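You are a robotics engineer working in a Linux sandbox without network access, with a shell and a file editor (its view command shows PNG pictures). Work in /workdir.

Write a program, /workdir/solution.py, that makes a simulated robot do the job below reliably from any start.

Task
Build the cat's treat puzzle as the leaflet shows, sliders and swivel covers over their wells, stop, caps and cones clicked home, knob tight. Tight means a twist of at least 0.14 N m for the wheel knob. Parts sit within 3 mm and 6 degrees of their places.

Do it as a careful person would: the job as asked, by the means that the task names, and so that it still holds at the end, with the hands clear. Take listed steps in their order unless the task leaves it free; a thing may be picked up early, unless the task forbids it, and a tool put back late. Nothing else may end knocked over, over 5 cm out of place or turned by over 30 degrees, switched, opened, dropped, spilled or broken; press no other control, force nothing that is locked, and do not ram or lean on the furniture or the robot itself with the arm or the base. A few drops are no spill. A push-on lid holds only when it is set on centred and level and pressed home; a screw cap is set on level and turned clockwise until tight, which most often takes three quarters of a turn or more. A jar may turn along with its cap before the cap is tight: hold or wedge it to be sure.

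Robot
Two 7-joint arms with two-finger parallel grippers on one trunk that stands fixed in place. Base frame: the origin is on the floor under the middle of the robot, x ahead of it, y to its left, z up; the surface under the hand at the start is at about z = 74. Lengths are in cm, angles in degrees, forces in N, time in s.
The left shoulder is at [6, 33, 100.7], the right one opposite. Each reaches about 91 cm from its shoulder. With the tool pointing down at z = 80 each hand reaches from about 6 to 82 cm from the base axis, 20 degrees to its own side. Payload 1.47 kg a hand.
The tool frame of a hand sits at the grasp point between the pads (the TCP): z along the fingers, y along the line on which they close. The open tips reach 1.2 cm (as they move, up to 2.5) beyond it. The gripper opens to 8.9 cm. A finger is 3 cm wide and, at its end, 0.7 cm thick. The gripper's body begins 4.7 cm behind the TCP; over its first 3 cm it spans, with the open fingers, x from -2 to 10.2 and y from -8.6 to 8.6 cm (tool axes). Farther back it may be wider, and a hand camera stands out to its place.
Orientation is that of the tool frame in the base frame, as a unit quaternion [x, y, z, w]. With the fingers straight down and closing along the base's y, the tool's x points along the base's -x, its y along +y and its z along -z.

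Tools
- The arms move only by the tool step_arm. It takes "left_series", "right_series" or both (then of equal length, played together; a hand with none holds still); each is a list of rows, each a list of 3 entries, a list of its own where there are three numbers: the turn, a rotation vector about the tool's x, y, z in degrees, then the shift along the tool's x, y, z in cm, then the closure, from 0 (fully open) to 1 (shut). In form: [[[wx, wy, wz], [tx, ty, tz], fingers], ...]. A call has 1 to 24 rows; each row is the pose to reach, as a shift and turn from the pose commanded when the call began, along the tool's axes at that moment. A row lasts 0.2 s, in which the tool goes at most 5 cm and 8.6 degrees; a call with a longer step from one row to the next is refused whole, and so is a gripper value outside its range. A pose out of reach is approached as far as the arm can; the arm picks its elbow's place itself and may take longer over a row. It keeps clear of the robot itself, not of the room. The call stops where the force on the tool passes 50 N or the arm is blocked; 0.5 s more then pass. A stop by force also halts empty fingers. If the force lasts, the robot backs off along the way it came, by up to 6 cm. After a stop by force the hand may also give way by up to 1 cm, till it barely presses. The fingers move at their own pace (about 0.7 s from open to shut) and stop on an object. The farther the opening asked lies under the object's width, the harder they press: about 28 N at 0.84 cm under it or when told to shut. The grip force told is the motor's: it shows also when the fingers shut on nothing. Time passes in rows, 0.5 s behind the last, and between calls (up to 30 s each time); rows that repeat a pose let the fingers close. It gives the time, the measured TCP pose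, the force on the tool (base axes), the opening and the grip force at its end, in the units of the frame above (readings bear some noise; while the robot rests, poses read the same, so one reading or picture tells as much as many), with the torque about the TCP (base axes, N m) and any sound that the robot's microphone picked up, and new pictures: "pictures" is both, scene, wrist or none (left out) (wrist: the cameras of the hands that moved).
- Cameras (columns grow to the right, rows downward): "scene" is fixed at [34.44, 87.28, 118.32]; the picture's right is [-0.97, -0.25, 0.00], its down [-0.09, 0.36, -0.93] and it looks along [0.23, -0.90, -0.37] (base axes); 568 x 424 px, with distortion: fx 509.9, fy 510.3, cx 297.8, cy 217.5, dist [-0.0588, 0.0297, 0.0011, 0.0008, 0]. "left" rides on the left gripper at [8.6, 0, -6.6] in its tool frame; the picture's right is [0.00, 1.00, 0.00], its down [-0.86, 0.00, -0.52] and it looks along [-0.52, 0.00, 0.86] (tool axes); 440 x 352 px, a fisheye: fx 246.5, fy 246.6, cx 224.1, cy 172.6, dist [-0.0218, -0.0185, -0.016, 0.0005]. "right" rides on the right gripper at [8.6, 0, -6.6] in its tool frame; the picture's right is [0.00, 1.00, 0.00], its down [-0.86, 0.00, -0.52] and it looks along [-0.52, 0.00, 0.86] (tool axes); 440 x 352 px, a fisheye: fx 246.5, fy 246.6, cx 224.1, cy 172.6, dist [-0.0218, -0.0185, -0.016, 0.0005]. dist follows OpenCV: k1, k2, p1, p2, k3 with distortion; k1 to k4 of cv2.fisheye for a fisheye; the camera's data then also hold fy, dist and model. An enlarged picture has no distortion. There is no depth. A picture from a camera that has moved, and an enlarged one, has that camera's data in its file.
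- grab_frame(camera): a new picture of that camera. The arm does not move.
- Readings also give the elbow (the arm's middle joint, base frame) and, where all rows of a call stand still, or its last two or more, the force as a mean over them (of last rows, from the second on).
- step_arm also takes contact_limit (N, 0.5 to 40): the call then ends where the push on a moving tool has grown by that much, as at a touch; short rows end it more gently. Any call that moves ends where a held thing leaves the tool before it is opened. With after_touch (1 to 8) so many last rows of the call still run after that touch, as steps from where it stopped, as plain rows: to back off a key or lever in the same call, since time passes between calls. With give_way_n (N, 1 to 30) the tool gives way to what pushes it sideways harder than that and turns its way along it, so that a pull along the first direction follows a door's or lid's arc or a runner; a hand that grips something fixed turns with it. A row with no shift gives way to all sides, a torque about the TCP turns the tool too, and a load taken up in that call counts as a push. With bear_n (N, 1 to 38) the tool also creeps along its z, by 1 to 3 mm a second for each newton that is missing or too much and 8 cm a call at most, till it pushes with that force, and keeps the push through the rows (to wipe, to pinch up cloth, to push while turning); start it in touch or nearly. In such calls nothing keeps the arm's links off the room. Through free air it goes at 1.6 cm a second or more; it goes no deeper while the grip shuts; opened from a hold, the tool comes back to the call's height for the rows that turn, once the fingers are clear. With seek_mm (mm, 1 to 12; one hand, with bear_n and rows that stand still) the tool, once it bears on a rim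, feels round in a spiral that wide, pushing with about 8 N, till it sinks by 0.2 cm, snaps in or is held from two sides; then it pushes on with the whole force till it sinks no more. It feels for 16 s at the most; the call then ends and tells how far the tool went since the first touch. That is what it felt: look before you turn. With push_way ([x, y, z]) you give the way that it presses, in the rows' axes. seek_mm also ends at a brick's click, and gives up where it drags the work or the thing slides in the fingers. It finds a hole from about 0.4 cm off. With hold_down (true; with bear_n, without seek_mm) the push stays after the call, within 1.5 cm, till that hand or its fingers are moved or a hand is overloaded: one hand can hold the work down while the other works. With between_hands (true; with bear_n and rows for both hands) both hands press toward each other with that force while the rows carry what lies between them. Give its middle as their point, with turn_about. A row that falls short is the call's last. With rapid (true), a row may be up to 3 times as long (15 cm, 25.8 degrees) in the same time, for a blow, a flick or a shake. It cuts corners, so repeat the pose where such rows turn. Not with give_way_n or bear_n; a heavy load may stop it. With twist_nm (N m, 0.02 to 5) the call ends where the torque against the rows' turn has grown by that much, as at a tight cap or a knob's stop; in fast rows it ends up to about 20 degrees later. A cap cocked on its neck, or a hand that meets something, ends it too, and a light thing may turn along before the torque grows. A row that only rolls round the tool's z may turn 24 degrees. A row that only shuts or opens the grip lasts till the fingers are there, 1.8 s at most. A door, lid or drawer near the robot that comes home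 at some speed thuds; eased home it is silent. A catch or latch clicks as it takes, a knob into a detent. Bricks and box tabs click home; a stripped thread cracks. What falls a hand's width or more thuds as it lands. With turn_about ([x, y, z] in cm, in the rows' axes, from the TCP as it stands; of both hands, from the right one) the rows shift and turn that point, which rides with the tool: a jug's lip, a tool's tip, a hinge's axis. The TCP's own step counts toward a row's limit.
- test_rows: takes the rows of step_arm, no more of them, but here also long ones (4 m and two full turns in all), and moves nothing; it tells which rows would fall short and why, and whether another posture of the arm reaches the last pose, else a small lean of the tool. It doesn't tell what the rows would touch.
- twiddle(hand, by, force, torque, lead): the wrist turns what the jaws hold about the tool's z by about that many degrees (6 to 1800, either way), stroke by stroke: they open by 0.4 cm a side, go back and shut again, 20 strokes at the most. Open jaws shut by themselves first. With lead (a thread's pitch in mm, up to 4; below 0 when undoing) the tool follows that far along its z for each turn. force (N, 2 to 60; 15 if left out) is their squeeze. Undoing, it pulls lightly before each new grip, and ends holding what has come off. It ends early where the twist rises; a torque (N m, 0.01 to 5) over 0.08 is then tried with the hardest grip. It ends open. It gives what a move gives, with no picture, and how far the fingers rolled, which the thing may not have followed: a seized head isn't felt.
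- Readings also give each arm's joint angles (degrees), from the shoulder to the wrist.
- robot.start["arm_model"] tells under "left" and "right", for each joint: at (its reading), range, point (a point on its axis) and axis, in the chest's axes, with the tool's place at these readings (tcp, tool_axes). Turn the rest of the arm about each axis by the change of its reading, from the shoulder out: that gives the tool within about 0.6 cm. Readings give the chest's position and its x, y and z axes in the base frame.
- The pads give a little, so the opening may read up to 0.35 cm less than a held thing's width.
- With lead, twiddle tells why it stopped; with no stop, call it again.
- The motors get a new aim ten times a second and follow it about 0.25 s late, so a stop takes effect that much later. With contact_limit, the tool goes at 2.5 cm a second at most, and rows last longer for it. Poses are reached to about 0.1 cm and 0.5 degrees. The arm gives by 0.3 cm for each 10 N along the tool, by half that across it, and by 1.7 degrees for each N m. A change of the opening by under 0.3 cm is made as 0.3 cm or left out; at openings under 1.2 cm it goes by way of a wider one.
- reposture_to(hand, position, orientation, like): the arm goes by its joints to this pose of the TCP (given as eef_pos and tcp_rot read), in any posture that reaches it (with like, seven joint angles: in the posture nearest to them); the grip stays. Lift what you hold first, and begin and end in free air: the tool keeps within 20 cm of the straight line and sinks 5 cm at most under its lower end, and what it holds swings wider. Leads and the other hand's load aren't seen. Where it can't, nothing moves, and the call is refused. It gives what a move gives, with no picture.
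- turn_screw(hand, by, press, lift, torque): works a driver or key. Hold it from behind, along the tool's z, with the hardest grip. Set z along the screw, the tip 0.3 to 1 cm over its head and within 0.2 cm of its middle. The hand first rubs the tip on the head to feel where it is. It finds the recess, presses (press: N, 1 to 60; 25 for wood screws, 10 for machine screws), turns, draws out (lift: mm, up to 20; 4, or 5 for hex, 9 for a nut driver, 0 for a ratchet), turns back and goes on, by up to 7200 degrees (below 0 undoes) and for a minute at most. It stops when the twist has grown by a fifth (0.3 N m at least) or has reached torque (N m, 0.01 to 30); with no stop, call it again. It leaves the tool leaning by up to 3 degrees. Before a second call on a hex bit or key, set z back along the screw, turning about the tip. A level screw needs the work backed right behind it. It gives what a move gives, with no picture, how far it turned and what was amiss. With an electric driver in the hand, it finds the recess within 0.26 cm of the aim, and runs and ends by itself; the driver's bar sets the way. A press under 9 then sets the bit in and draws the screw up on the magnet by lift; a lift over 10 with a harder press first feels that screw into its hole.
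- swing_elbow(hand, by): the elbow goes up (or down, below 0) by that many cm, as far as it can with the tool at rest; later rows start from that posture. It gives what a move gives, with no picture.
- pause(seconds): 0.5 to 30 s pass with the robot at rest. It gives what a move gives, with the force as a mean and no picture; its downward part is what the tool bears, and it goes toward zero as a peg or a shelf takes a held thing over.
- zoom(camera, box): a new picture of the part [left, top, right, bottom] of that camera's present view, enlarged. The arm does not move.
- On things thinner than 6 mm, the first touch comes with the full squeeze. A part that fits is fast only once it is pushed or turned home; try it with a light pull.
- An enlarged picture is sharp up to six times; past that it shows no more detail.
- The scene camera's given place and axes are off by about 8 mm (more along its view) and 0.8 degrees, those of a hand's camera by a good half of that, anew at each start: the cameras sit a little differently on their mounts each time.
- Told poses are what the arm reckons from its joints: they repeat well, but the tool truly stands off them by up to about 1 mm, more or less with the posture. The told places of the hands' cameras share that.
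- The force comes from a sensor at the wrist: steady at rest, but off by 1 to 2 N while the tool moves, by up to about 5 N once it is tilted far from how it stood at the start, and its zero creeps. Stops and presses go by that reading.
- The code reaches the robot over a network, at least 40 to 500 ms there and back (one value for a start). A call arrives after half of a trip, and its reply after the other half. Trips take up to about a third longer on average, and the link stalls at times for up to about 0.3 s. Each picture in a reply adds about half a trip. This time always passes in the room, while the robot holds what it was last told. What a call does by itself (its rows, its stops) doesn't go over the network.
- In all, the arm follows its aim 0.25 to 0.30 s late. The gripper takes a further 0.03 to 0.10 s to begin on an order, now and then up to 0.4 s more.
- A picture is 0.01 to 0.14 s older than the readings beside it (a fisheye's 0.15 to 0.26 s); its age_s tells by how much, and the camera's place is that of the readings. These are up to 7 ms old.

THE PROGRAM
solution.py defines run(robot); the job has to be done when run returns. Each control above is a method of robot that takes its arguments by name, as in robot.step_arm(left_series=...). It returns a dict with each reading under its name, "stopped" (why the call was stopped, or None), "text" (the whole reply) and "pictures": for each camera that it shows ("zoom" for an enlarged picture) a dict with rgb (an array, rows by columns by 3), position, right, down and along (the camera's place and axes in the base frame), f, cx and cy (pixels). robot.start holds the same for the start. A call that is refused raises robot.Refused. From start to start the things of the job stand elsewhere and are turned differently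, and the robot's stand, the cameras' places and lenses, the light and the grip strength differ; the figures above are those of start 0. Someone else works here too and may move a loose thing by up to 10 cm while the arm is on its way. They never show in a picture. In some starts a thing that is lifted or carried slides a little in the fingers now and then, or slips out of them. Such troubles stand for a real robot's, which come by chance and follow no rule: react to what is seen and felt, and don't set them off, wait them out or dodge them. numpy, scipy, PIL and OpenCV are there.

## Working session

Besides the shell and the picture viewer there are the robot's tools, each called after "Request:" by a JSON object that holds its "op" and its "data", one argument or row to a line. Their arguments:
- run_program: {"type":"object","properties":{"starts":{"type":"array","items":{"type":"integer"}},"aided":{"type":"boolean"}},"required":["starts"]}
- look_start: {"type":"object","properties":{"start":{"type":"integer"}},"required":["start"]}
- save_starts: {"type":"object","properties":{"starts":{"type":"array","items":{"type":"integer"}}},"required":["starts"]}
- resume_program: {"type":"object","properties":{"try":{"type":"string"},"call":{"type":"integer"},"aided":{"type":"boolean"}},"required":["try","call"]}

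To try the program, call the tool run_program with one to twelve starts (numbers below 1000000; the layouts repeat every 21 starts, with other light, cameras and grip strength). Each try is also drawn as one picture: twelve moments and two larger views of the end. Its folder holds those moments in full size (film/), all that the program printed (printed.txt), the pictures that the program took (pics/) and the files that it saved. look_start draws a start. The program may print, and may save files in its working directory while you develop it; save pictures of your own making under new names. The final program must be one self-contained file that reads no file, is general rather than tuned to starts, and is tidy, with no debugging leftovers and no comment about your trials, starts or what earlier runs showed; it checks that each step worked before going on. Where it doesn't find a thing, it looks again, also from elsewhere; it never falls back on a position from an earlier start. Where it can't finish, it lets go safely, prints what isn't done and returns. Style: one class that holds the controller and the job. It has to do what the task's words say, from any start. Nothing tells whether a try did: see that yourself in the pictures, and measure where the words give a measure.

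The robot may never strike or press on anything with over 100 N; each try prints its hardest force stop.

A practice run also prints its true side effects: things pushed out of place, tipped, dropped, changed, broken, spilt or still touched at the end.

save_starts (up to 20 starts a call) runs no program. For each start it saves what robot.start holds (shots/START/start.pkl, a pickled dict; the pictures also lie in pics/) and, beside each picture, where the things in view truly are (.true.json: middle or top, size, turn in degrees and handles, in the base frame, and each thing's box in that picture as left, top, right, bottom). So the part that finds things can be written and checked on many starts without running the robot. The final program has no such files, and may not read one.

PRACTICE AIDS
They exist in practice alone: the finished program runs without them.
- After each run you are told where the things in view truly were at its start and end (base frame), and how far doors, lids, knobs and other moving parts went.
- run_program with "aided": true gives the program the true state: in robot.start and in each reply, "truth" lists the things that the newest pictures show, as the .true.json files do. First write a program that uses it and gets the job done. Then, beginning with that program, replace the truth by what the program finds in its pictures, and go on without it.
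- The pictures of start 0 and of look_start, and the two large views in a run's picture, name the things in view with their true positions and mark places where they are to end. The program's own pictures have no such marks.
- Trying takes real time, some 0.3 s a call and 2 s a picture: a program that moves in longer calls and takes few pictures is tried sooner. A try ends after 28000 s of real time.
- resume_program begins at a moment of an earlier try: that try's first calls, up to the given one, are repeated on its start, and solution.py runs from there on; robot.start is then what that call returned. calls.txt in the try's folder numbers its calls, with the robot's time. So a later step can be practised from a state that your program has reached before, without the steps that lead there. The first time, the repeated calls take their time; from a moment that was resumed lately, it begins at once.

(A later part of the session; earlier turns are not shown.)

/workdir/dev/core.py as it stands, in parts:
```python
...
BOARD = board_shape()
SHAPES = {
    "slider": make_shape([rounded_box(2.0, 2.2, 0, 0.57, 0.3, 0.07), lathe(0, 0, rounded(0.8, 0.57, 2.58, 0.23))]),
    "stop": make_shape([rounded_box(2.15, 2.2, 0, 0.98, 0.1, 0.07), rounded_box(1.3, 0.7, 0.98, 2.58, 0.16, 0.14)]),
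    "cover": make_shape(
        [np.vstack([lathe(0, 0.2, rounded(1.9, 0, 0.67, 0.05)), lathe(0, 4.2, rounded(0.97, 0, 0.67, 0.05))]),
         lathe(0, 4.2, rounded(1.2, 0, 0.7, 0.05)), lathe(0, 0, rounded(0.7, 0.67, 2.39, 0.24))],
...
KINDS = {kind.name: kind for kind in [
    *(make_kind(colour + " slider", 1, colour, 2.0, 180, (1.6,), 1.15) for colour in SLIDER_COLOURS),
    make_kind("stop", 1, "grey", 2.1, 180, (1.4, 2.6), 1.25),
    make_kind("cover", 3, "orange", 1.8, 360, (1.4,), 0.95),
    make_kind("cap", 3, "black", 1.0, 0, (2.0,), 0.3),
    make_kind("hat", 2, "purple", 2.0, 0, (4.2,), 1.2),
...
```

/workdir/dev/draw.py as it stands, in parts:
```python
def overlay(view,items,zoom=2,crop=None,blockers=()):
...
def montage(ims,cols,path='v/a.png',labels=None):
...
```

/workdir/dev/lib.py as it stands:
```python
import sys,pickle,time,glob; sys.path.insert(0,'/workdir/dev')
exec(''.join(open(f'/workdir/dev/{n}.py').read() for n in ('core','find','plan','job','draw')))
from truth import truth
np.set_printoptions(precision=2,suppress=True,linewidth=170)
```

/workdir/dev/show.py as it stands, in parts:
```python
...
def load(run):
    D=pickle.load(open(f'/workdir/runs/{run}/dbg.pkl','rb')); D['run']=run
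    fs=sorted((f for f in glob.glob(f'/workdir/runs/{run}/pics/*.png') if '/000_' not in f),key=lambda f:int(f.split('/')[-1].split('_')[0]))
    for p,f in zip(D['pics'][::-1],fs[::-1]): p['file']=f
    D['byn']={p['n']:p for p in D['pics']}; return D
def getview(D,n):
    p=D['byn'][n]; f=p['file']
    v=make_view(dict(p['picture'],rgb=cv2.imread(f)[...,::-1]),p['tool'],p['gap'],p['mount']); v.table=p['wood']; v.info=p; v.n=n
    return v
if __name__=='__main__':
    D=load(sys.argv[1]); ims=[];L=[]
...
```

```bash
cd /workdir; tail -qn1 runs/011_*/log.txt; sed -n '/== red/,/== stop/p' runs/011_start0/log.txt | cut -c1-170 | head -n 110
```

```text
END calls 981 real 3867 cpu 60
END calls 2351 real 7671 cpu 93
END calls 1428 real 5350 cpu 66
END calls 1210 real 5529 cpu 66
END calls 2457 real 4969 cpu 115
END calls 901 real 3948 cpu 52
== red slider #2 t=7
 parked left [9 18 19 94 -8 44 5]
 #21 r step contact=3 [50.79 -21.56 76.45] F [0.0 -0.2 1.0] Tz -0.01 gap 0.00 TOUCH 
calib right z 74.02 [-0.05 0.12 -0.86][0.3 -0.2 -0.2] [46.10 -0.26 76.22]
 parked right [10 10 14 114 27 58 -104]
 #33 l step contact=3 [51.65 24.05 76.44] F [-0.2 -0.1 0.0] Tz 0.01 gap 0.00 TOUCH 
calib left z 74.01 [0.36 0.16 -0.64][0.4 -0.6 0.5] [46.09 -0.26 76.21]
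stock 19 whe(49,-31)0.98 hat(44,-20)0.95 con(73,-44)0.93 hat(71,-33)0.92 con(59,-19)0.90 cov(75,19)0.90 kno(67,-20)0.89 con(74,-20)0.88 cov(39,17)0.88 sto(67,-13)0.88 blu
 look_round #44 red slider [45 27 75]
 found red[45.3 17.8 75.3]0.88
!! inspect #48 RuntimeError('the red slider is not where it was')
 >> recover #48
 inspect #50 left [45.21 17.77 75.37] moved [-0.10 -0.02 0.08] score 0.97
 parked left [-19 3 40 137 -3 41 -34]
 inspect #54 right [45.40 17.80 75.37] moved [0.19 0.03 0.01] score 0.99
 parked right [33 44 27 79 -21 62 -58]
 inspect #58 left [45.20 17.76 75.35] moved [-0.20 -0.05 -0.02] score 0.97
 parked left [8 2 14 137 -1 41 -35]
 #62 r step contact=6 [45.25 17.81 77.69] F [0.4 -0.3 0.1] Tz 0.00 gap 3.00  
 picked right final pitch 0 cost 0.6 gap 1.59 [34 48 26 80 -23 57 -58]
 held #66 [-0.06 0.09 -0.03][0.2 0.3 0.1] sh 0.93/81 x1
 board #67 [-0.07 -0.09 -0.00][-0.1 -0.0 0.0] z 76.22 sh 0.77/876 x1
 held #69 [-0.02 -0.01 0.00][0.2 -0.2 0.2] sh 0.97/82 x1
 board #70 [-0.01 -0.03 0.02][0.0 0.1 0.0] z 76.24 sh 0.83/732 x1
 #72 r step contact=4 [55.78 -6.64 79.91] F [0.1 0.0 0.5] Tz 0.00 gap 1.59 TOUCH 
 LOWERED red slider True left 0.05 calls 1 gave(tool) [0.03 -0.02] board [0.03 0.02] pitch -0 [24 30 4 105 -3 45 23]
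 #74 r step contact=12 [51.64 -7.10 79.99] F [0.1 -0.2 -0.1] Tz 0.00 gap 1.59  
 #76 r step contact=12 [47.50 -7.64 79.95] F [-0.1 -0.1 0.2] Tz 0.00 gap 1.59  
 #78 r step contact=12 [43.46 -8.12 79.97] F [0.2 -0.6 -0.1] Tz 0.00 gap 1.59  
 #80 r step contact=12 [39.40 -8.64 80.00] F [0.1 -0.1 -0.2] Tz -0.01 gap 1.59  
 #82 r step contact=12 [35.28 -9.14 80.02] F [-0.1 -0.8 -1.4] Tz -0.01 gap 1.59  
 board #87 [0.03 0.06 -0.03][-0.1 -0.0 0.0] z 76.21 sh 0.82/1364 x1
 CHECK #86 red slider [-0.06 -0.02 0.01][-0.1 0.1 0.7] True sh 0.96/61 x1
== yellow slider #87 t=173
 parked right [30 -8 9 144 2 44 30]
 inspect #91 left [68.12 13.75 75.43] moved [-0.10 -0.30 0.14] score 0.98
 #93 l step contact=6 [68.14 13.69 77.79] F [0.0 -0.3 0.0] Tz 0.00 gap 3.00  
 picked left final pitch 0 cost 0.7 gap 1.59 [9 47 11 78 -10 56 42]
 held #97 [-0.01 0.08 0.11][0.1 0.0 0.3] sh 0.97/87 x1
 board #98 [0.00 -0.05 0.05][0.0 -0.0 -0.2] z 76.25 sh 0.71/1174 x1
 held #100 [0.01 -0.00 -0.02][0.1 -0.0 0.2] sh 0.98/87 x1
 board #101 [-0.03 0.04 0.03][-0.1 -0.0 -0.1] z 76.28 sh 0.78/1102 x1
 #103 l step contact=4 [55.70 -6.65 79.99] F [-0.1 -0.3 0.1] Tz 0.00 gap 1.59 TOUCH 
 LOWERED yellow slider True left -0.05 calls 1 gave(tool) [0.01 0.10] board [-0.04 -0.09] pitch 0 [22 45 22 83 -19 55 26]
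 #105 l step contact=12 [51.92 -7.09 79.99] F [0.0 -0.4 -0.2] Tz 0.01 gap 1.59  
 #107 l step contact=12 [48.06 -7.53 80.03] F [0.0 -0.1 -0.5] Tz 0.00 gap 1.59  
 #109 l step contact=12 [44.22 -7.99 80.01] F [-0.2 -0.4 -0.3] Tz 0.01 gap 1.59  
 #111 l step contact=12 [40.40 -8.47 80.02] F [0.3 -1.3 0.2] Tz -0.01 gap 1.59  
 board #116 [0.03 -0.01 -0.04][0.1 0.0 0.1] z 76.24 sh 0.73/2052 x1
 CHECK #115 yellow slider [-0.05 0.05 0.02][-0.0 0.2 0.3] True sh 0.97/61 x1
== green slider #116 t=216
 inspect #118 left [59.69 25.20 75.36] moved [-0.20 -0.26 0.06] score 0.96
 #120 l step contact=6 [59.72 25.18 77.72] F [0.0 -0.3 0.0] Tz 0.00 gap 3.03  
 picked left final pitch 0 cost 0.8 gap 1.59 [-13 29 23 111 -16 42 -56]
 held #124 [-0.07 0.10 0.04][0.1 0.5 0.2] sh 0.97/83 x1
 board #125 [-0.02 0.00 0.00][0.0 -0.0 -0.1] z 76.24 sh 0.86/796 x1
 held #127 [0.05 0.02 -0.02][0.0 -0.0 -0.1] sh 0.99/83 x1
 board #128 [0.01 -0.01 -0.04][-0.0 -0.0 -0.0] z 76.21 sh 0.87/771 x1
 #130 l step contact=4 [55.77 -6.62 79.94] F [0.1 -0.2 0.3] Tz 0.00 gap 1.59 TOUCH 
 LOWERED green slider True left 0.06 calls 1 gave(tool) [0.01 0.04] board [0.01 -0.04] pitch -0 [30 43 12 83 -9 54 51]
 #132 l step contact=12 [52.83 -6.95 80.38] F [7.9 -1.2 1.9] Tz -0.03 gap 1.59  
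 board #137 [-1.94 0.38 0.05][0.0 0.0 -2.9] z 76.25 sh 0.70/1919 x5
!! locate #137 RuntimeError('the green slider is not to be seen on the board')
 >> recover #137
 board #140 [-0.02 -0.00 -0.05][0.0 0.0 -0.0] z 76.20 sh 0.74/1929 x1
!! locate #140 RuntimeError('the green slider is not to be seen on the board')
 >> recover #140
 board #143 [-0.00 0.02 -0.00][-0.1 -0.0 0.0] z 76.20 sh 0.75/1875 x1
!! locate #143 RuntimeError('the green slider is not to be seen on the board')
 >> recover #143
 board #146 [0.03 -0.01 0.00][-0.0 -0.0 -0.0] z 76.21 sh 0.75/1922 x1
!! locate #146 RuntimeError('the green slider is not to be seen on the board')
 >> recover #146
 board #149 [0.00 -0.00 0.01][0.0 0.0 0.0] z 76.21 sh 0.75/1921 x1
!! locate #149 RuntimeError('the green slider is not to be seen on the board')
 >> recover #149
 board #152 [0.01 0.00 0.00][-0.0 -0.0 -0.0] z 76.22 sh 0.75/1920 x1
!! locate #152 RuntimeError('the green slider is not to be seen on the board')
 >> recover #152
 board #155 [-0.02 -0.00 -0.00][-0.0 0.0 -0.0] z 76.21 sh 0.74/1924 x1
!! locate #155 RuntimeError('the green slider is not to be seen on the board')
 >> recover #155
== blue slider #155 t=256
 inspect #157 left [71.67 -0.12 75.42] moved [-0.16 -0.24 0.10] score 0.99
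 #159 l step contact=6 [70.86 -0.43 78.22] F [0.1 -0.1 -0.2] Tz 0.01 gap 3.03  
 picked left final pitch 40 cost 20.5 gap 1.59 [44 52 -15 80 -42 33 89]
 held #163 [-0.01 0.09 0.02][-0.1 -2.1 0.4] sh 0.96/56 x1
 board #164 [-0.05 -0.06 0.09][0.0 -0.0 0.1] z 76.30 sh 0.82/489 x1
 #165 l step  [52.65 -7.17 82.84] F [0.2 2.5 17.7] Tz 0.03 gap 1.59  
 held #166 [-0.16 -0.04 -0.19][0.5 -6.8 0.7] sh 0.98/68 x6
 board #167 [-0.00 0.06 -0.01][0.0 0.0 -0.1] z 76.29 sh 0.86/408 x1
 #168 l step  [51.65 -6.87 80.79] F [-2.4 3.0 8.4] Tz 0.01 gap 1.59  
 held #169 [0.10 0.17 0.13][-0.2 0.9 -6.2] sh 0.55/83 x6
 board #170 [-0.04 -0.01 -0.02][-0.0 -0.0 0.1] z 76.27 sh 0.83/484 x1
 held #172 [0.22 -0.02 0.18][0.6 7.4 -0.6] sh 0.68/71 x6
 board #173 [0.01 -0.03 -0.02][-0.0 0.0 0.1] z 76.25 sh 0.80/414 x1
 held #175 [0.03 -0.15 -0.05][0.1 -0.2 6.8] sh 0.55/82 x6
 board #176 [0.02 0.01 0.04][-0.0 -0.0 -0.0] z 76.28 sh 0.65/471 x1
 #178 l step contact=4 [52.19 -7.02 81.05] F [0.0 -0.1 0.2] Tz 0.03 gap 1.59 TOUCH 
 #180 l step  [52.20 -7.03 81.04] F [-2.6 2.5 6.6] Tz 0.01 gap 1.59  
 #181 l step  [52.19 -7.01 81.03] F [-1.5 2.0 8.5] Tz 0.02 gap 1.59  
 #182 l step  [52.17 -7.00 81.00] F [-1.6 2.0 10.9] Tz -0.01 gap 1.59  
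 LOWERED blue slider False left 0.74 calls 6 gave(tool) [-0.04 -0.08] board [-0.04 0.08] pitch 41 [65 31 -21 113 -64 24 111]
 held #185 [0.26 0.14 0.25][-0.0 -1.0 -0.2] sh 0.55/76 x6
 board #186 [-0.01 0.00 -0.05][0.0 0.0 -0.1] z 76.24 sh 0.84/409 x1
 held #188 [0.13 0.03 0.10][0.0 0.6 -0.2] sh 0.60/94 x6
 board #189 [0.06 0.02 0.03][-0.0 -0.0 -0.0] z 76.26 sh 0.74/439 x1
 held #191 [0.12 0.04 0.22][0.1 -0.1 -0.3] sh 0.59/96 x6
 board #192 [-0.02 -0.02 0.01][0.0 -0.0 0.0] z 76.27 sh 0.82/417 x1
!! align #192 RuntimeError('the blue slider has slid too far in the fingers')
```

```bash
cd /workdir && for s in 2 3 6 7 10; do echo "--- $s"; sed -n '/== red/,/== stop/p' runs/011_start$s/log.txt | grep "^==\|contact=12\|LOWERED\|CHECK\|^!!\|adjust" | grep -v "not to be seen" | sed -e 's/ step contact=12//; s/gap 1\...//; s/Tz [-0-9.]*//; s/gave(tool).*pitch/p/' | cut -c1-130 | head -n 30; done
```

```text
--- 2
== red slider #2 t=7
 LOWERED red slider True left -0.03 calls 1 p 9 [30 59 9 57 -12 56 20]
 #58 l [62.90 -7.01 80.16] F [0.4 0.1 -0.3]    
 #60 l [58.77 -6.63 80.22] F [0.1 -0.2 -0.4]    
 #62 l [54.68 -6.27 80.19] F [0.2 -0.1 -0.3]    
 #64 l [50.60 -5.96 80.26] F [0.4 0.1 -0.4]    
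 #66 l [46.45 -5.64 80.24] F [0.4 0.3 -0.4]    
 CHECK #70 red slider [-0.05 0.00 0.02][0.0 0.2 -0.7] True sh 0.97/61 x1
== yellow slider #71 t=128
 LOWERED yellow slider True left -0.04 calls 1 p 11 [33 57 3 62 -6 52 17]
 #87 l [63.03 -6.98 80.18] F [0.3 0.2 -0.5]    
 #89 l [59.20 -6.73 80.19] F [0.3 0.3 -0.4]    
 #91 l [55.37 -6.36 80.19] F [0.5 0.2 -0.3]    
 #93 l [51.54 -6.05 80.14] F [0.3 0.1 -0.4]    
 CHECK #97 yellow slider [-0.05 -0.05 0.02][0.0 0.1 179.7] True sh 0.94/75 x1
== green slider #98 t=164
!! grasp #103 RuntimeError('the fingers did not close on the green slider')
!! inspect #110 RuntimeError('the green slider is not where it was')
!! route #110 RuntimeError('no hand can take the green slider where it lies')
!! route #110 RuntimeError('no hand can take the green slider where it lies')
!! route #110 RuntimeError('no hand can take the green slider where it lies')
!! route #110 RuntimeError('no hand can take the green slider where it lies')
!! route #110 RuntimeError('no hand can take the green slider where it lies')
== blue slider #110 t=184
 LOWERED blue slider True left 0.08 calls 1 p 2 [11 49 18 75 -18 58 37]
 #128 r [64.49 -7.16 79.91] F [0.0 0.2 -0.4]    
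 #130 r [61.93 -6.97 79.89] F [0.0 0.8 -0.4]    
 CHECK #134 blue slider [-0.01 -0.09 0.01][0.0 0.1 0.6] True sh 0.94/61 x1
== stop #135 t=220
--- 3
== red slider #2 t=7
 LOWERED red slider True left -0.01 calls 1 p 21 [32 44 17 86 -41 43 78]
 #58 l [53.13 -12.32 80.72] F [7.9 -0.9 2.4]    
== yellow slider #81 t=146
!! align #100 RuntimeError('the yellow slider has slid too far in the fingers')
 LOWERED yellow slider False left 2.22 calls 15 p 9 [19 58 38 63 -26 69 -101]
 LOWERED yellow slider False left 1.92 calls 15 p 10 [18 59 39 63 -24 69 -104]
 LOWERED yellow slider False left 1.14 calls 15 p 11 [16 57 39 68 -24 66 -104]
 LOWERED yellow slider False left 1.43 calls 14 p 11 [18 60 38 62 -23 68 -104]
!! align #225 RuntimeError('the yellow slider has slid too far in the fingers')
 LOWERED yellow slider False left 0.31 calls 9 p 20 [54 40 -10 93 -16 34 62]
 LOWERED yellow slider False left 0.27 calls 8 p 27 [61 40 -16 97 -22 29 71]
 LOWERED yellow slider True left 0.02 calls 1 p 35 [69 41 -25 101 -31 23 82]
 #282 l [50.38 -12.30 80.23] F [0.5 -0.5 -0.3]    stops so far: 2
 #284 l [46.53 -12.52 80.23] F [0.4 -0.5 -0.4]    stops so far: 2
 #286 l [42.69 -12.76 80.21] F [0.2 0.6 -0.5]    stops so far: 2
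 #288 l [38.84 -12.95 80.22] F [0.1 0.7 -0.6]    stops so far: 2
 CHECK #292 yellow slider [-0.10 0.02 0.01][-0.1 -0.0 179.9] True sh 0.98/78 x1
== green slider #293 t=442
 LOWERED green slider True left 0.03 calls 1 p 10 [20 60 37 62 -24 70 -96]
 #322 l [52.03 -12.28 80.28] F [0.0 0.0 0.2]    stops so far: 2
 #324 l [48.64 -12.49 80.28] F [0.0 0.0 0.2]    stops so far: 2
 #326 l [45.23 -12.66 80.29] F [0.1 0.1 0.2]    stops so far: 2
 CHECK #330 green slider [-0.04 -0.00 0.01][-0.1 0.1 179.4] True sh 0.96/61 x1
== blue slider #331 t=511
 LOWERED blue slider True left 0.05 calls 1 p 21 [-22 26 45 127 -63 26 70]
 #349 r [52.30 -12.36 80.37] F [-0.2 0.6 -0.7]    stops so far: 2
 #351 r [49.82 -12.38 80.34] F [0.1 0.3 -0.8]    stops so far: 2
 CHECK #355 blue slider [-0.02 -0.01 0.01][0.2 0.0 -179.6] True sh 1.00/44 x1
== stop #356 t=558
--- 6
== red slider #2 t=7
 LOWERED red slider True left 0.01 calls 1 p 0 [15 59 29 60 -26 67 -34]
 #98 l [65.09 1.99 80.06] F [-0.1 -0.8 0.3]    
 #100 l [65.11 6.09 80.07] F [0.0 -0.6 -0.1]    
 #102 l [65.19 10.24 80.03] F [0.1 -0.6 -0.1]    
 #104 l [65.26 14.34 80.05] F [-0.2 -0.5 -0.1]    
 #106 l [65.33 18.49 80.05] F [0.0 -0.6 -0.1]    
 CHECK #110 red slider [-0.04 0.03 -0.00][-0.2 -0.0 -179.5] True sh 0.96/61 x1
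== yellow slider #111 t=221
 LOWERED yellow slider True left 0.03 calls 1 p 1 [14 60 31 60 -28 67 -48]
 #127 l [64.82 1.00 80.28] F [-2.2 -8.3 1.2]    
== green slider #150 t=268
 LOWERED green slider False left 2.43 calls 15 p 6 [10 52 29 70 -23 58 -24]
!! align #190 RuntimeError('the green slider has slid too far in the fingers')
 LOWERED green slider False left 2.40 calls 15 p 2 [15 53 24 66 -22 62 -24]
!! align #237 RuntimeError('the green slider has slid too far in the fingers')
 LOWERED green slider False left 2.14 calls 15 p 1 [15 52 23 67 -20 63 -26]
!! align #282 RuntimeError('the green slider has slid too far in the fingers')
!! align #308 RuntimeError('the green slider has slid too far in the fingers')
 LOWERED green slider False left 2.07 calls 15 p 1 [17 53 20 65 -18 63 -27]
!! align #347 RuntimeError('the green slider has slid too far in the fingers')
!! align #375 RuntimeError('the green slider has slid too far in the fingers')
!! align #400 RuntimeError('the green slider has slid too far in the fingers')
== blue slider #408 t=611
!! align #427 RuntimeError('the blue slider has slid too far in the fingers')
!! align #452 RuntimeError('the blue slider has slid too far in the fingers')
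!! align #478 RuntimeError('the blue slider has slid too far in the fingers')
 LOWERED blue slider False left 2.36 calls 15 p -0 [18 57 22 58 -20 68 -71]
!! align #525 RuntimeError('the blue slider has slid too far in the fingers')
!! align #551 RuntimeError('the blue slider has slid too far in the fingers')
--- 7
== red slider #2 t=7
 LOWERED red slider True left 0.02 calls 1 p 10 [-15 42 35 97 -20 43 -48]
 #60 r [64.98 -10.64 80.27] F [0.2 0.0 0.0]    
 #62 r [65.01 -6.55 80.24] F [0.0 0.1 0.0]    
 #64 r [65.05 -2.45 80.24] F [0.2 -0.3 0.4]    
 #66 r [65.11 1.61 80.25] F [0.3 -0.2 0.1]    
 #68 r [65.13 5.71 80.27] F [-0.2 -0.3 0.1]    
 CHECK #72 red slider [0.06 0.05 0.01][0.3 0.0 179.7] True sh 0.96/61 x1
== yellow slider #73 t=142
 LOWERED yellow slider True left 0.05 calls 1 p 0 [-6 44 30 89 -25 54 -58]
 #89 r [65.03 -10.72 80.05] F [-0.4 0.0 -0.3]    
 #91 r [65.06 -6.87 79.96] F [0.0 0.2 0.3]    
 #93 r [65.11 -3.06 79.95] F [-0.2 -0.8 0.7]    
 #95 r [65.09 0.74 79.97] F [0.1 0.1 0.2]    
 CHECK #99 yellow slider [0.13 -0.02 -0.01][0.0 -0.0 180.0] True sh 0.86/61 x1
== green slider #100 t=179
 LOWERED green slider True left -0.03 calls 1 p 31 [52 60 -12 61 -23 47 75]
 #118 l [64.37 -11.28 80.51] F [-2.7 -0.6 -1.0]    
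 #120 l [64.34 -7.83 80.50] F [-2.6 -0.3 -1.2]    
 #122 l [64.45 -4.38 80.48] F [-2.9 -0.3 -1.1]    
 CHECK #126 green slider [-0.08 -0.01 0.00][-0.1 0.0 -179.1] True sh 0.97/60 x1
== blue slider #127 t=223
!! inspect #136 RuntimeError('the blue slider is not where it was')
 LOWERED blue slider True left 0.05 calls 1 p 20 [23 61 31 63 -46 48 47]
 #154 l [64.64 -9.39 80.36] F [-2.4 -0.7 -0.4]    
 CHECK #158 blue slider [-0.01 -0.00 0.01][0.0 0.0 179.2] True sh 0.98/78 x1
== stop #159 t=279
--- 10
== red slider #2 t=7
 LOWERED red slider False left 0.76 calls 8 p 10 [20 48 17 78 -11 46 -22]
 LOWERED red slider False left 0.75 calls 7 p 10 [20 49 17 76 -10 47 -23]
 LOWERED red slider False left 0.80 calls 7 p 11 [19 49 18 76 -10 47 -23]
 LOWERED red slider True left -0.14 calls 1 p 11 [19 50 18 76 -9 47 -24]
 #98 l [63.89 -0.78 80.15] F [-0.4 0.2 -0.1]    
 #100 l [63.95 3.38 80.17] F [-0.3 0.1 -0.4]    
 #102 l [63.97 7.50 80.17] F [-1.0 0.1 -0.4]    
 #104 l [63.96 11.67 80.18] F [-0.3 0.3 -0.5]    
 #106 l [63.97 15.78 80.20] F [-0.6 1.0 -3.0]    
 CHECK #110 red slider [0.10 0.05 0.00][-0.1 0.0 178.9] True sh 0.92/64 x4
== yellow slider #111 t=189
 LOWERED yellow slider True left 0.04 calls 1 p -0 [21 61 24 55 -22 69 -48]
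 #127 l [64.02 -1.26 79.94] F [-0.1 -0.4 0.0]    
 #129 l [64.04 2.64 79.94] F [-0.3 -0.1 -0.2]    
 #131 l [64.02 6.43 79.93] F [-0.2 -0.1 0.1]    
 #133 l [64.01 10.31 79.94] F [0.0 -0.1 -0.1]    
 CHECK #137 yellow slider [0.01 -0.05 0.00][-0.0 0.1 0.0] True sh 0.94/61 x1
== green slider #138 t=232
 LOWERED green slider False left 0.86 calls 8 p -1 [26 58 14 57 -13 67 8]
 LOWERED green slider False left 0.91 calls 7 p -3 [26 61 15 51 -12 72 5]
 LOWERED green slider False left 0.94 calls 7 p -3 [26 63 15 47 -12 74 4]
 LOWERED green slider False left 0.79 calls 7 p -3 [26 62 15 50 -12 73 4]
 LOWERED green slider True left -0.02 calls 3 p 0 [26 58 14 57 -12 66 6]
 #210 l [63.81 -2.30 80.12] F [-2.6 -6.5 0.4]    
== blue slider #233 t=340
!! align #254 RuntimeError('the blue slider has slid too far in the fingers')
!! align #280 RuntimeError('the blue slider has slid too far in the fingers')
!! align #308 RuntimeError('the blue slider has slid too far in the fingers')
!! align #336 RuntimeError('the blue slider has slid too far in the fingers')
```

```bash
cd /workdir && sed -n '/== red/,/== yellow/p' runs/011_start10/log.txt | sed -n '8,60p' | cut -c1-150; grep -A3 "#127 l step" runs/011_start6/log.txt | cut -c1-150;  grep -A3 "#58 l step" runs/011_start3/log.txt | cut -c1-150; cat > dev/pp.py <<'EOF'
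# pp.py cols zoom run:n ... : plain pictures (with o suffix: fit overlays)
exec(open('/workdir/dev/show.py').read().split("if __name__")[0])
DD={}; ims=[]; L=[]
for a in sys.argv[3:]:
    run,ns=a.split(':')
    if '_start' not in run: run=run.replace('_','_start')
    D=DD.setdefault(run,None) or load(run); DD[run]=D
    for n in ns.split(','):
        o=n.endswith('o'); n=int(n.rstrip('o'))
        n=min(k for k in D['byn'] if k>=n)
        v=getview(D,n); best={}; Z=float(sys.argv[2])
        for nn,name,pose,share,seen in D['fits']:
            if o and n in nn and (name not in best or share>best[name][1]): best[name]=(pose,share)
        bl=[(SHAPES[k],p) for k,(p,s) in best.items() if k!='board']+[(KINDS[k].shape,v.info['board']@p) for k,p in v.info['fitted']]
        im=overlay(v,[(SHAPES[k],p,(0,255,0)) for k,(p,s) in best.items() if k!='board'],Z)
        if 'board' in best:
            im2=overlay(v,[(BOARD,best['board'][0],(0,0,255))],Z,blockers=bl); base=overlay(v,[],Z); im=np.where((im2!=base).any(2,keepdims=True),im2,im)
        ims.append(im); L.append(f'{run[-8:]} {n} '+' '.join('%s %.2f'%(k,s) for k,(p,s) in best.items()))
montage(ims,int(sys.argv[1]),labels=L)
EOF
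python3 dev/pp.py 3 1.2 011_0:127o,135 011_6:130 011_3:61 011_10:213,54o
```

```text
stock 19 hat(77,-18)0.95 hat(59,-42)0.95 con(81,-29)0.93 con(88,-26)0.92 cov(54,8)0.91 kno(54,-2)0.89 whe(66,-28)0.89 con(49,-13)0.88 con(69,-39)0.88 
 inspect #44 left [77.65 34.94 75.34] moved [-0.04 -0.06 0.07] score 0.97
 #46 l step contact=6 [77.44 34.91 77.92] F [0.7 0.0 0.3] Tz 0.00 gap 2.99  
 picked left final pitch 10 cost 2.3 gap 1.55 [-1 53 -1 69 -0 48 4]
 held #50 [-0.07 0.10 0.10][-0.1 -0.2 0.3] sh 0.93/86 x1
 board #51 [0.06 -0.08 0.04][-0.0 0.0 -0.2] z 76.27 sh 0.73/1113 x1
 held #53 [-0.02 -0.02 0.04][0.2 -0.1 0.2] sh 0.90/89 x1
 board #54 [-0.02 0.04 -0.02][0.0 0.0 -0.0] z 76.25 sh 0.71/951 x1
 #56 l step contact=4 [64.09 -4.97 81.12] F [-0.1 -0.1 0.7] Tz -0.01 gap 1.55 TOUCH 
 #59 l step  [64.06 -5.00 81.07] F [-1.6 0.7 6.9] Tz 0.03 gap 1.55  
 #60 l step  [64.06 -5.01 81.06] F [-2.2 1.3 8.3] Tz 0.04 gap 1.55  
 #61 l step  [64.04 -5.00 81.04] F [-1.5 1.0 9.5] Tz 0.02 gap 1.55  
 #62 l step  [64.07 -5.01 81.02] F [-3.2 2.2 12.0] Tz 0.03 gap 1.58  
 LOWERED red slider False left 0.76 calls 8 gave(tool) [-0.03 0.10] board [0.03 -0.10] pitch 10 [20 48 17 78 -11 46 -22]
 held #65 [0.02 0.00 -0.03][0.6 0.3 -0.2] sh 0.89/88 x1
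 board #66 [0.00 -0.04 0.02][-0.0 -0.0 0.0] z 76.26 sh 0.72/899 x1
 held #68 [-0.03 -0.03 0.02][0.4 -0.0 0.2] sh 0.90/87 x1
 board #69 [0.01 0.02 0.01][0.0 0.0 -0.0] z 76.27 sh 0.67/913 x1
 #71 l step contact=4 [64.09 -4.92 81.09] F [-0.1 -0.2 0.3] Tz -0.01 gap 1.58 TOUCH 
 #74 l step  [64.09 -4.97 81.05] F [-1.3 0.6 7.0] Tz 0.03 gap 1.58  
 #75 l step  [64.10 -4.99 81.05] F [-2.5 1.7 9.5] Tz 0.05 gap 1.58  
 #76 l step  [64.11 -5.00 81.03] F [-3.4 1.6 11.6] Tz 0.05 gap 1.58  
 LOWERED red slider False left 0.75 calls 7 gave(tool) [0.08 -0.06] board [0.04 0.09] pitch 10 [20 49 17 76 -10 47 -23]
 held #79 [-0.00 -0.02 -0.01][0.5 -0.2 0.1] sh 0.89/89 x1
 board #80 [-0.02 -0.02 -0.04][-0.0 -0.0 0.0] z 76.23 sh 0.71/887 x1
 held #82 [-0.01 0.00 0.00][0.0 -0.1 -0.0] sh 0.91/89 x1
 board #83 [0.03 0.04 0.02][0.0 0.0 -0.0] z 76.25 sh 0.70/883 x1
 #85 l step contact=4 [64.21 -4.92 81.10] F [-0.8 0.2 0.6] Tz 0.01 gap 1.58 TOUCH 
 #88 l step  [64.20 -4.96 81.08] F [-1.5 1.0 7.2] Tz 0.03 gap 1.58  
 #89 l step  [64.20 -4.99 81.07] F [-2.8 1.6 9.6] Tz 0.07 gap 1.58  
 #90 l step  [64.23 -5.02 81.05] F [-2.5 1.1 11.3] Tz 0.03 gap 1.58  
 LOWERED red slider False left 0.80 calls 7 gave(tool) [0.11 0.01] board [0.10 0.05] pitch 11 [19 49 18 76 -10 47 -23]
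 held #93 [0.01 -0.01 0.01][0.2 -0.1 0.0] sh 0.91/89 x1
 board #94 [-0.01 -0.02 -0.04][-0.0 -0.0 0.0] z 76.21 sh 0.70/866 x1
 #96 l step contact=4 [63.99 -4.92 80.08] F [-0.3 0.1 0.2] Tz 0.00 gap 1.58 TOUCH 
 LOWERED red slider True left -0.14 calls 1 gave(tool) [-0.00 -0.07] board [-0.04 0.06] pitch 11 [19 50 18 76 -9 47 -24]
 #98 l step contact=12 [63.89 -0.78 80.15] F [-0.4 0.2 -0.1] Tz 0.00 gap 1.58  
 #100 l step contact=12 [63.95 3.38 80.17] F [-0.3 0.1 -0.4] Tz -0.01 gap 1.58  
 #102 l step contact=12 [63.97 7.50 80.17] F [-1.0 0.1 -0.4] Tz 0.00 gap 1.58  
 #104 l step contact=12 [63.96 11.67 80.18] F [-0.3 0.3 -0.5] Tz -0.02 gap 1.58  
 #106 l step contact=12 [63.97 15.78 80.20] F [-0.6 1.0 -3.0] Tz -0.01 gap 1.58  
 board #111 [-0.08 -0.01 0.02][0.0 0.0 -0.1] z 76.24 sh 0.69/1571 x1
 CHECK #110 red slider [0.10 0.05 0.00][-0.1 0.0 178.9] True sh 0.92/64 x4
== yellow slider #111 t=189
 #127 l step contact=12 [64.82 1.00 80.28] F [-2.2 -8.3 1.2] Tz -0.06 gap 1.59  
 board #132 [-2.12 0.17 -0.03][0.0 0.0 -3.4] z 76.25 sh 0.69/1864 x5
!! locate #132 RuntimeError('the yellow slider is not to be seen on the board')
 >> recover #132
 #58 l step contact=12 [53.13 -12.32 80.72] F [7.9 -0.9 2.4] Tz -0.10 gap 1.60  
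 board #63 [-1.64 0.37 -0.03][-0.0 0.0 -2.4] z 76.26 sh 0.85/1382 x5
!! locate #63 RuntimeError('the red slider is not to be seen on the board')
 >> recover #63
```

View /workdir/v/a.png

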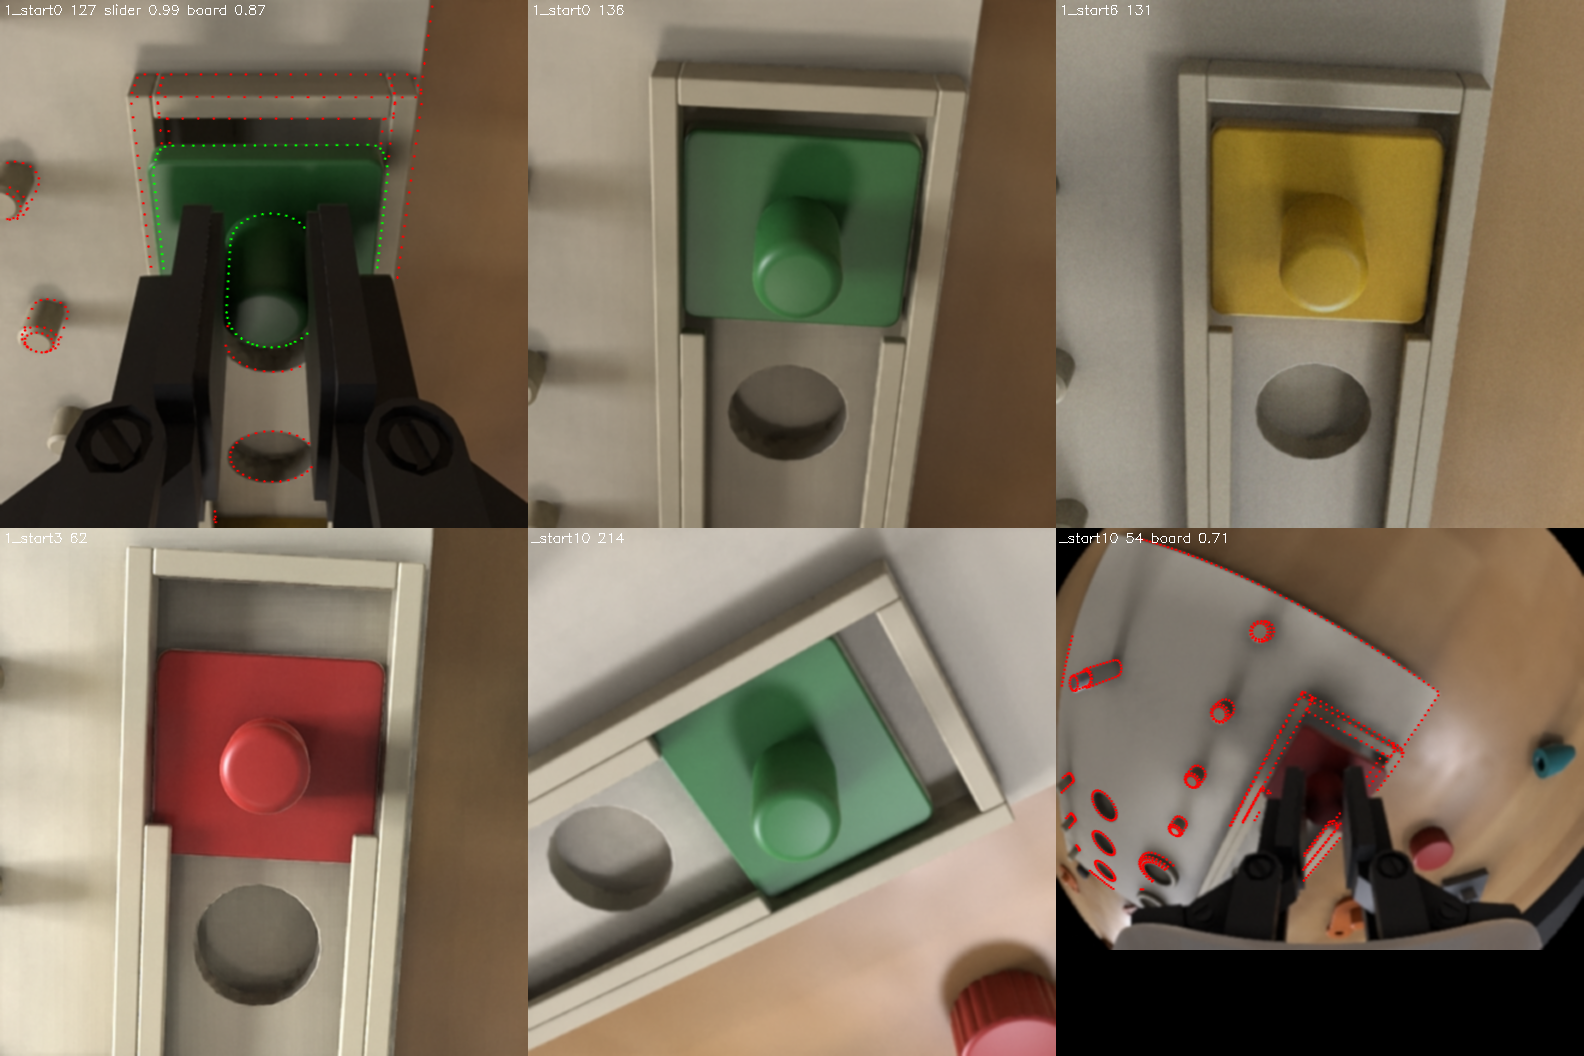

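```bash
cd /workdir; ls; ls dev; wc -l dev/*.py solution.py
```

```text
dev
pics
runs
shots
solution.py
start0
v
b0.pkl
b1.pkl
ba2.py
ba3.py
ba4.py
ba5.py
ba6.py
ba7.py
ba8.py
ba_board.py
base.py
build.sh
col.py
core.py
debug.py
draw.py
ed.py
eng0.py
find.py
job.py
job0.py
job_v1.py
lib.py
m5.pkl
mont.py
ortho.py
plan.py
pp.py
run_full.py
run_knob.py
run_survey.py
run_x.py
show.py
t1.py
t2.py
t3.py
t4.py
t5.py
t6.py
t7.py
truth.py
    33 dev/ba2.py
    12 dev/ba3.py
    12 dev/ba4.py
    12 dev/ba5.py
    18 dev/ba6.py
    38 dev/ba7.py
    56 dev/ba8.py
    70 dev/ba_board.py
    52 dev/base.py
    29 dev/col.py
   455 dev/core.py
    76 dev/debug.py
    18 dev/draw.py
     7 dev/ed.py
   103 dev/eng0.py
   207 dev/find.py
   731 dev/job.py
    52 dev/job0.py
   515 dev/job_v1.py
     4 dev/lib.py
    15 dev/mont.py
    17 dev/ortho.py
   116 dev/plan.py
    19 dev/pp.py
     8 dev/run_full.py
    17 dev/run_knob.py
    21 dev/run_survey.py
    21 dev/run_x.py
    23 dev/show.py
    17 dev/t1.py
    11 dev/t2.py
    12 dev/t3.py
    38 dev/t4.py
     6 dev/t5.py
    21 dev/t6.py
    12 dev/t7.py
     8 dev/truth.py
  1593 solution.py
  4475 total
```

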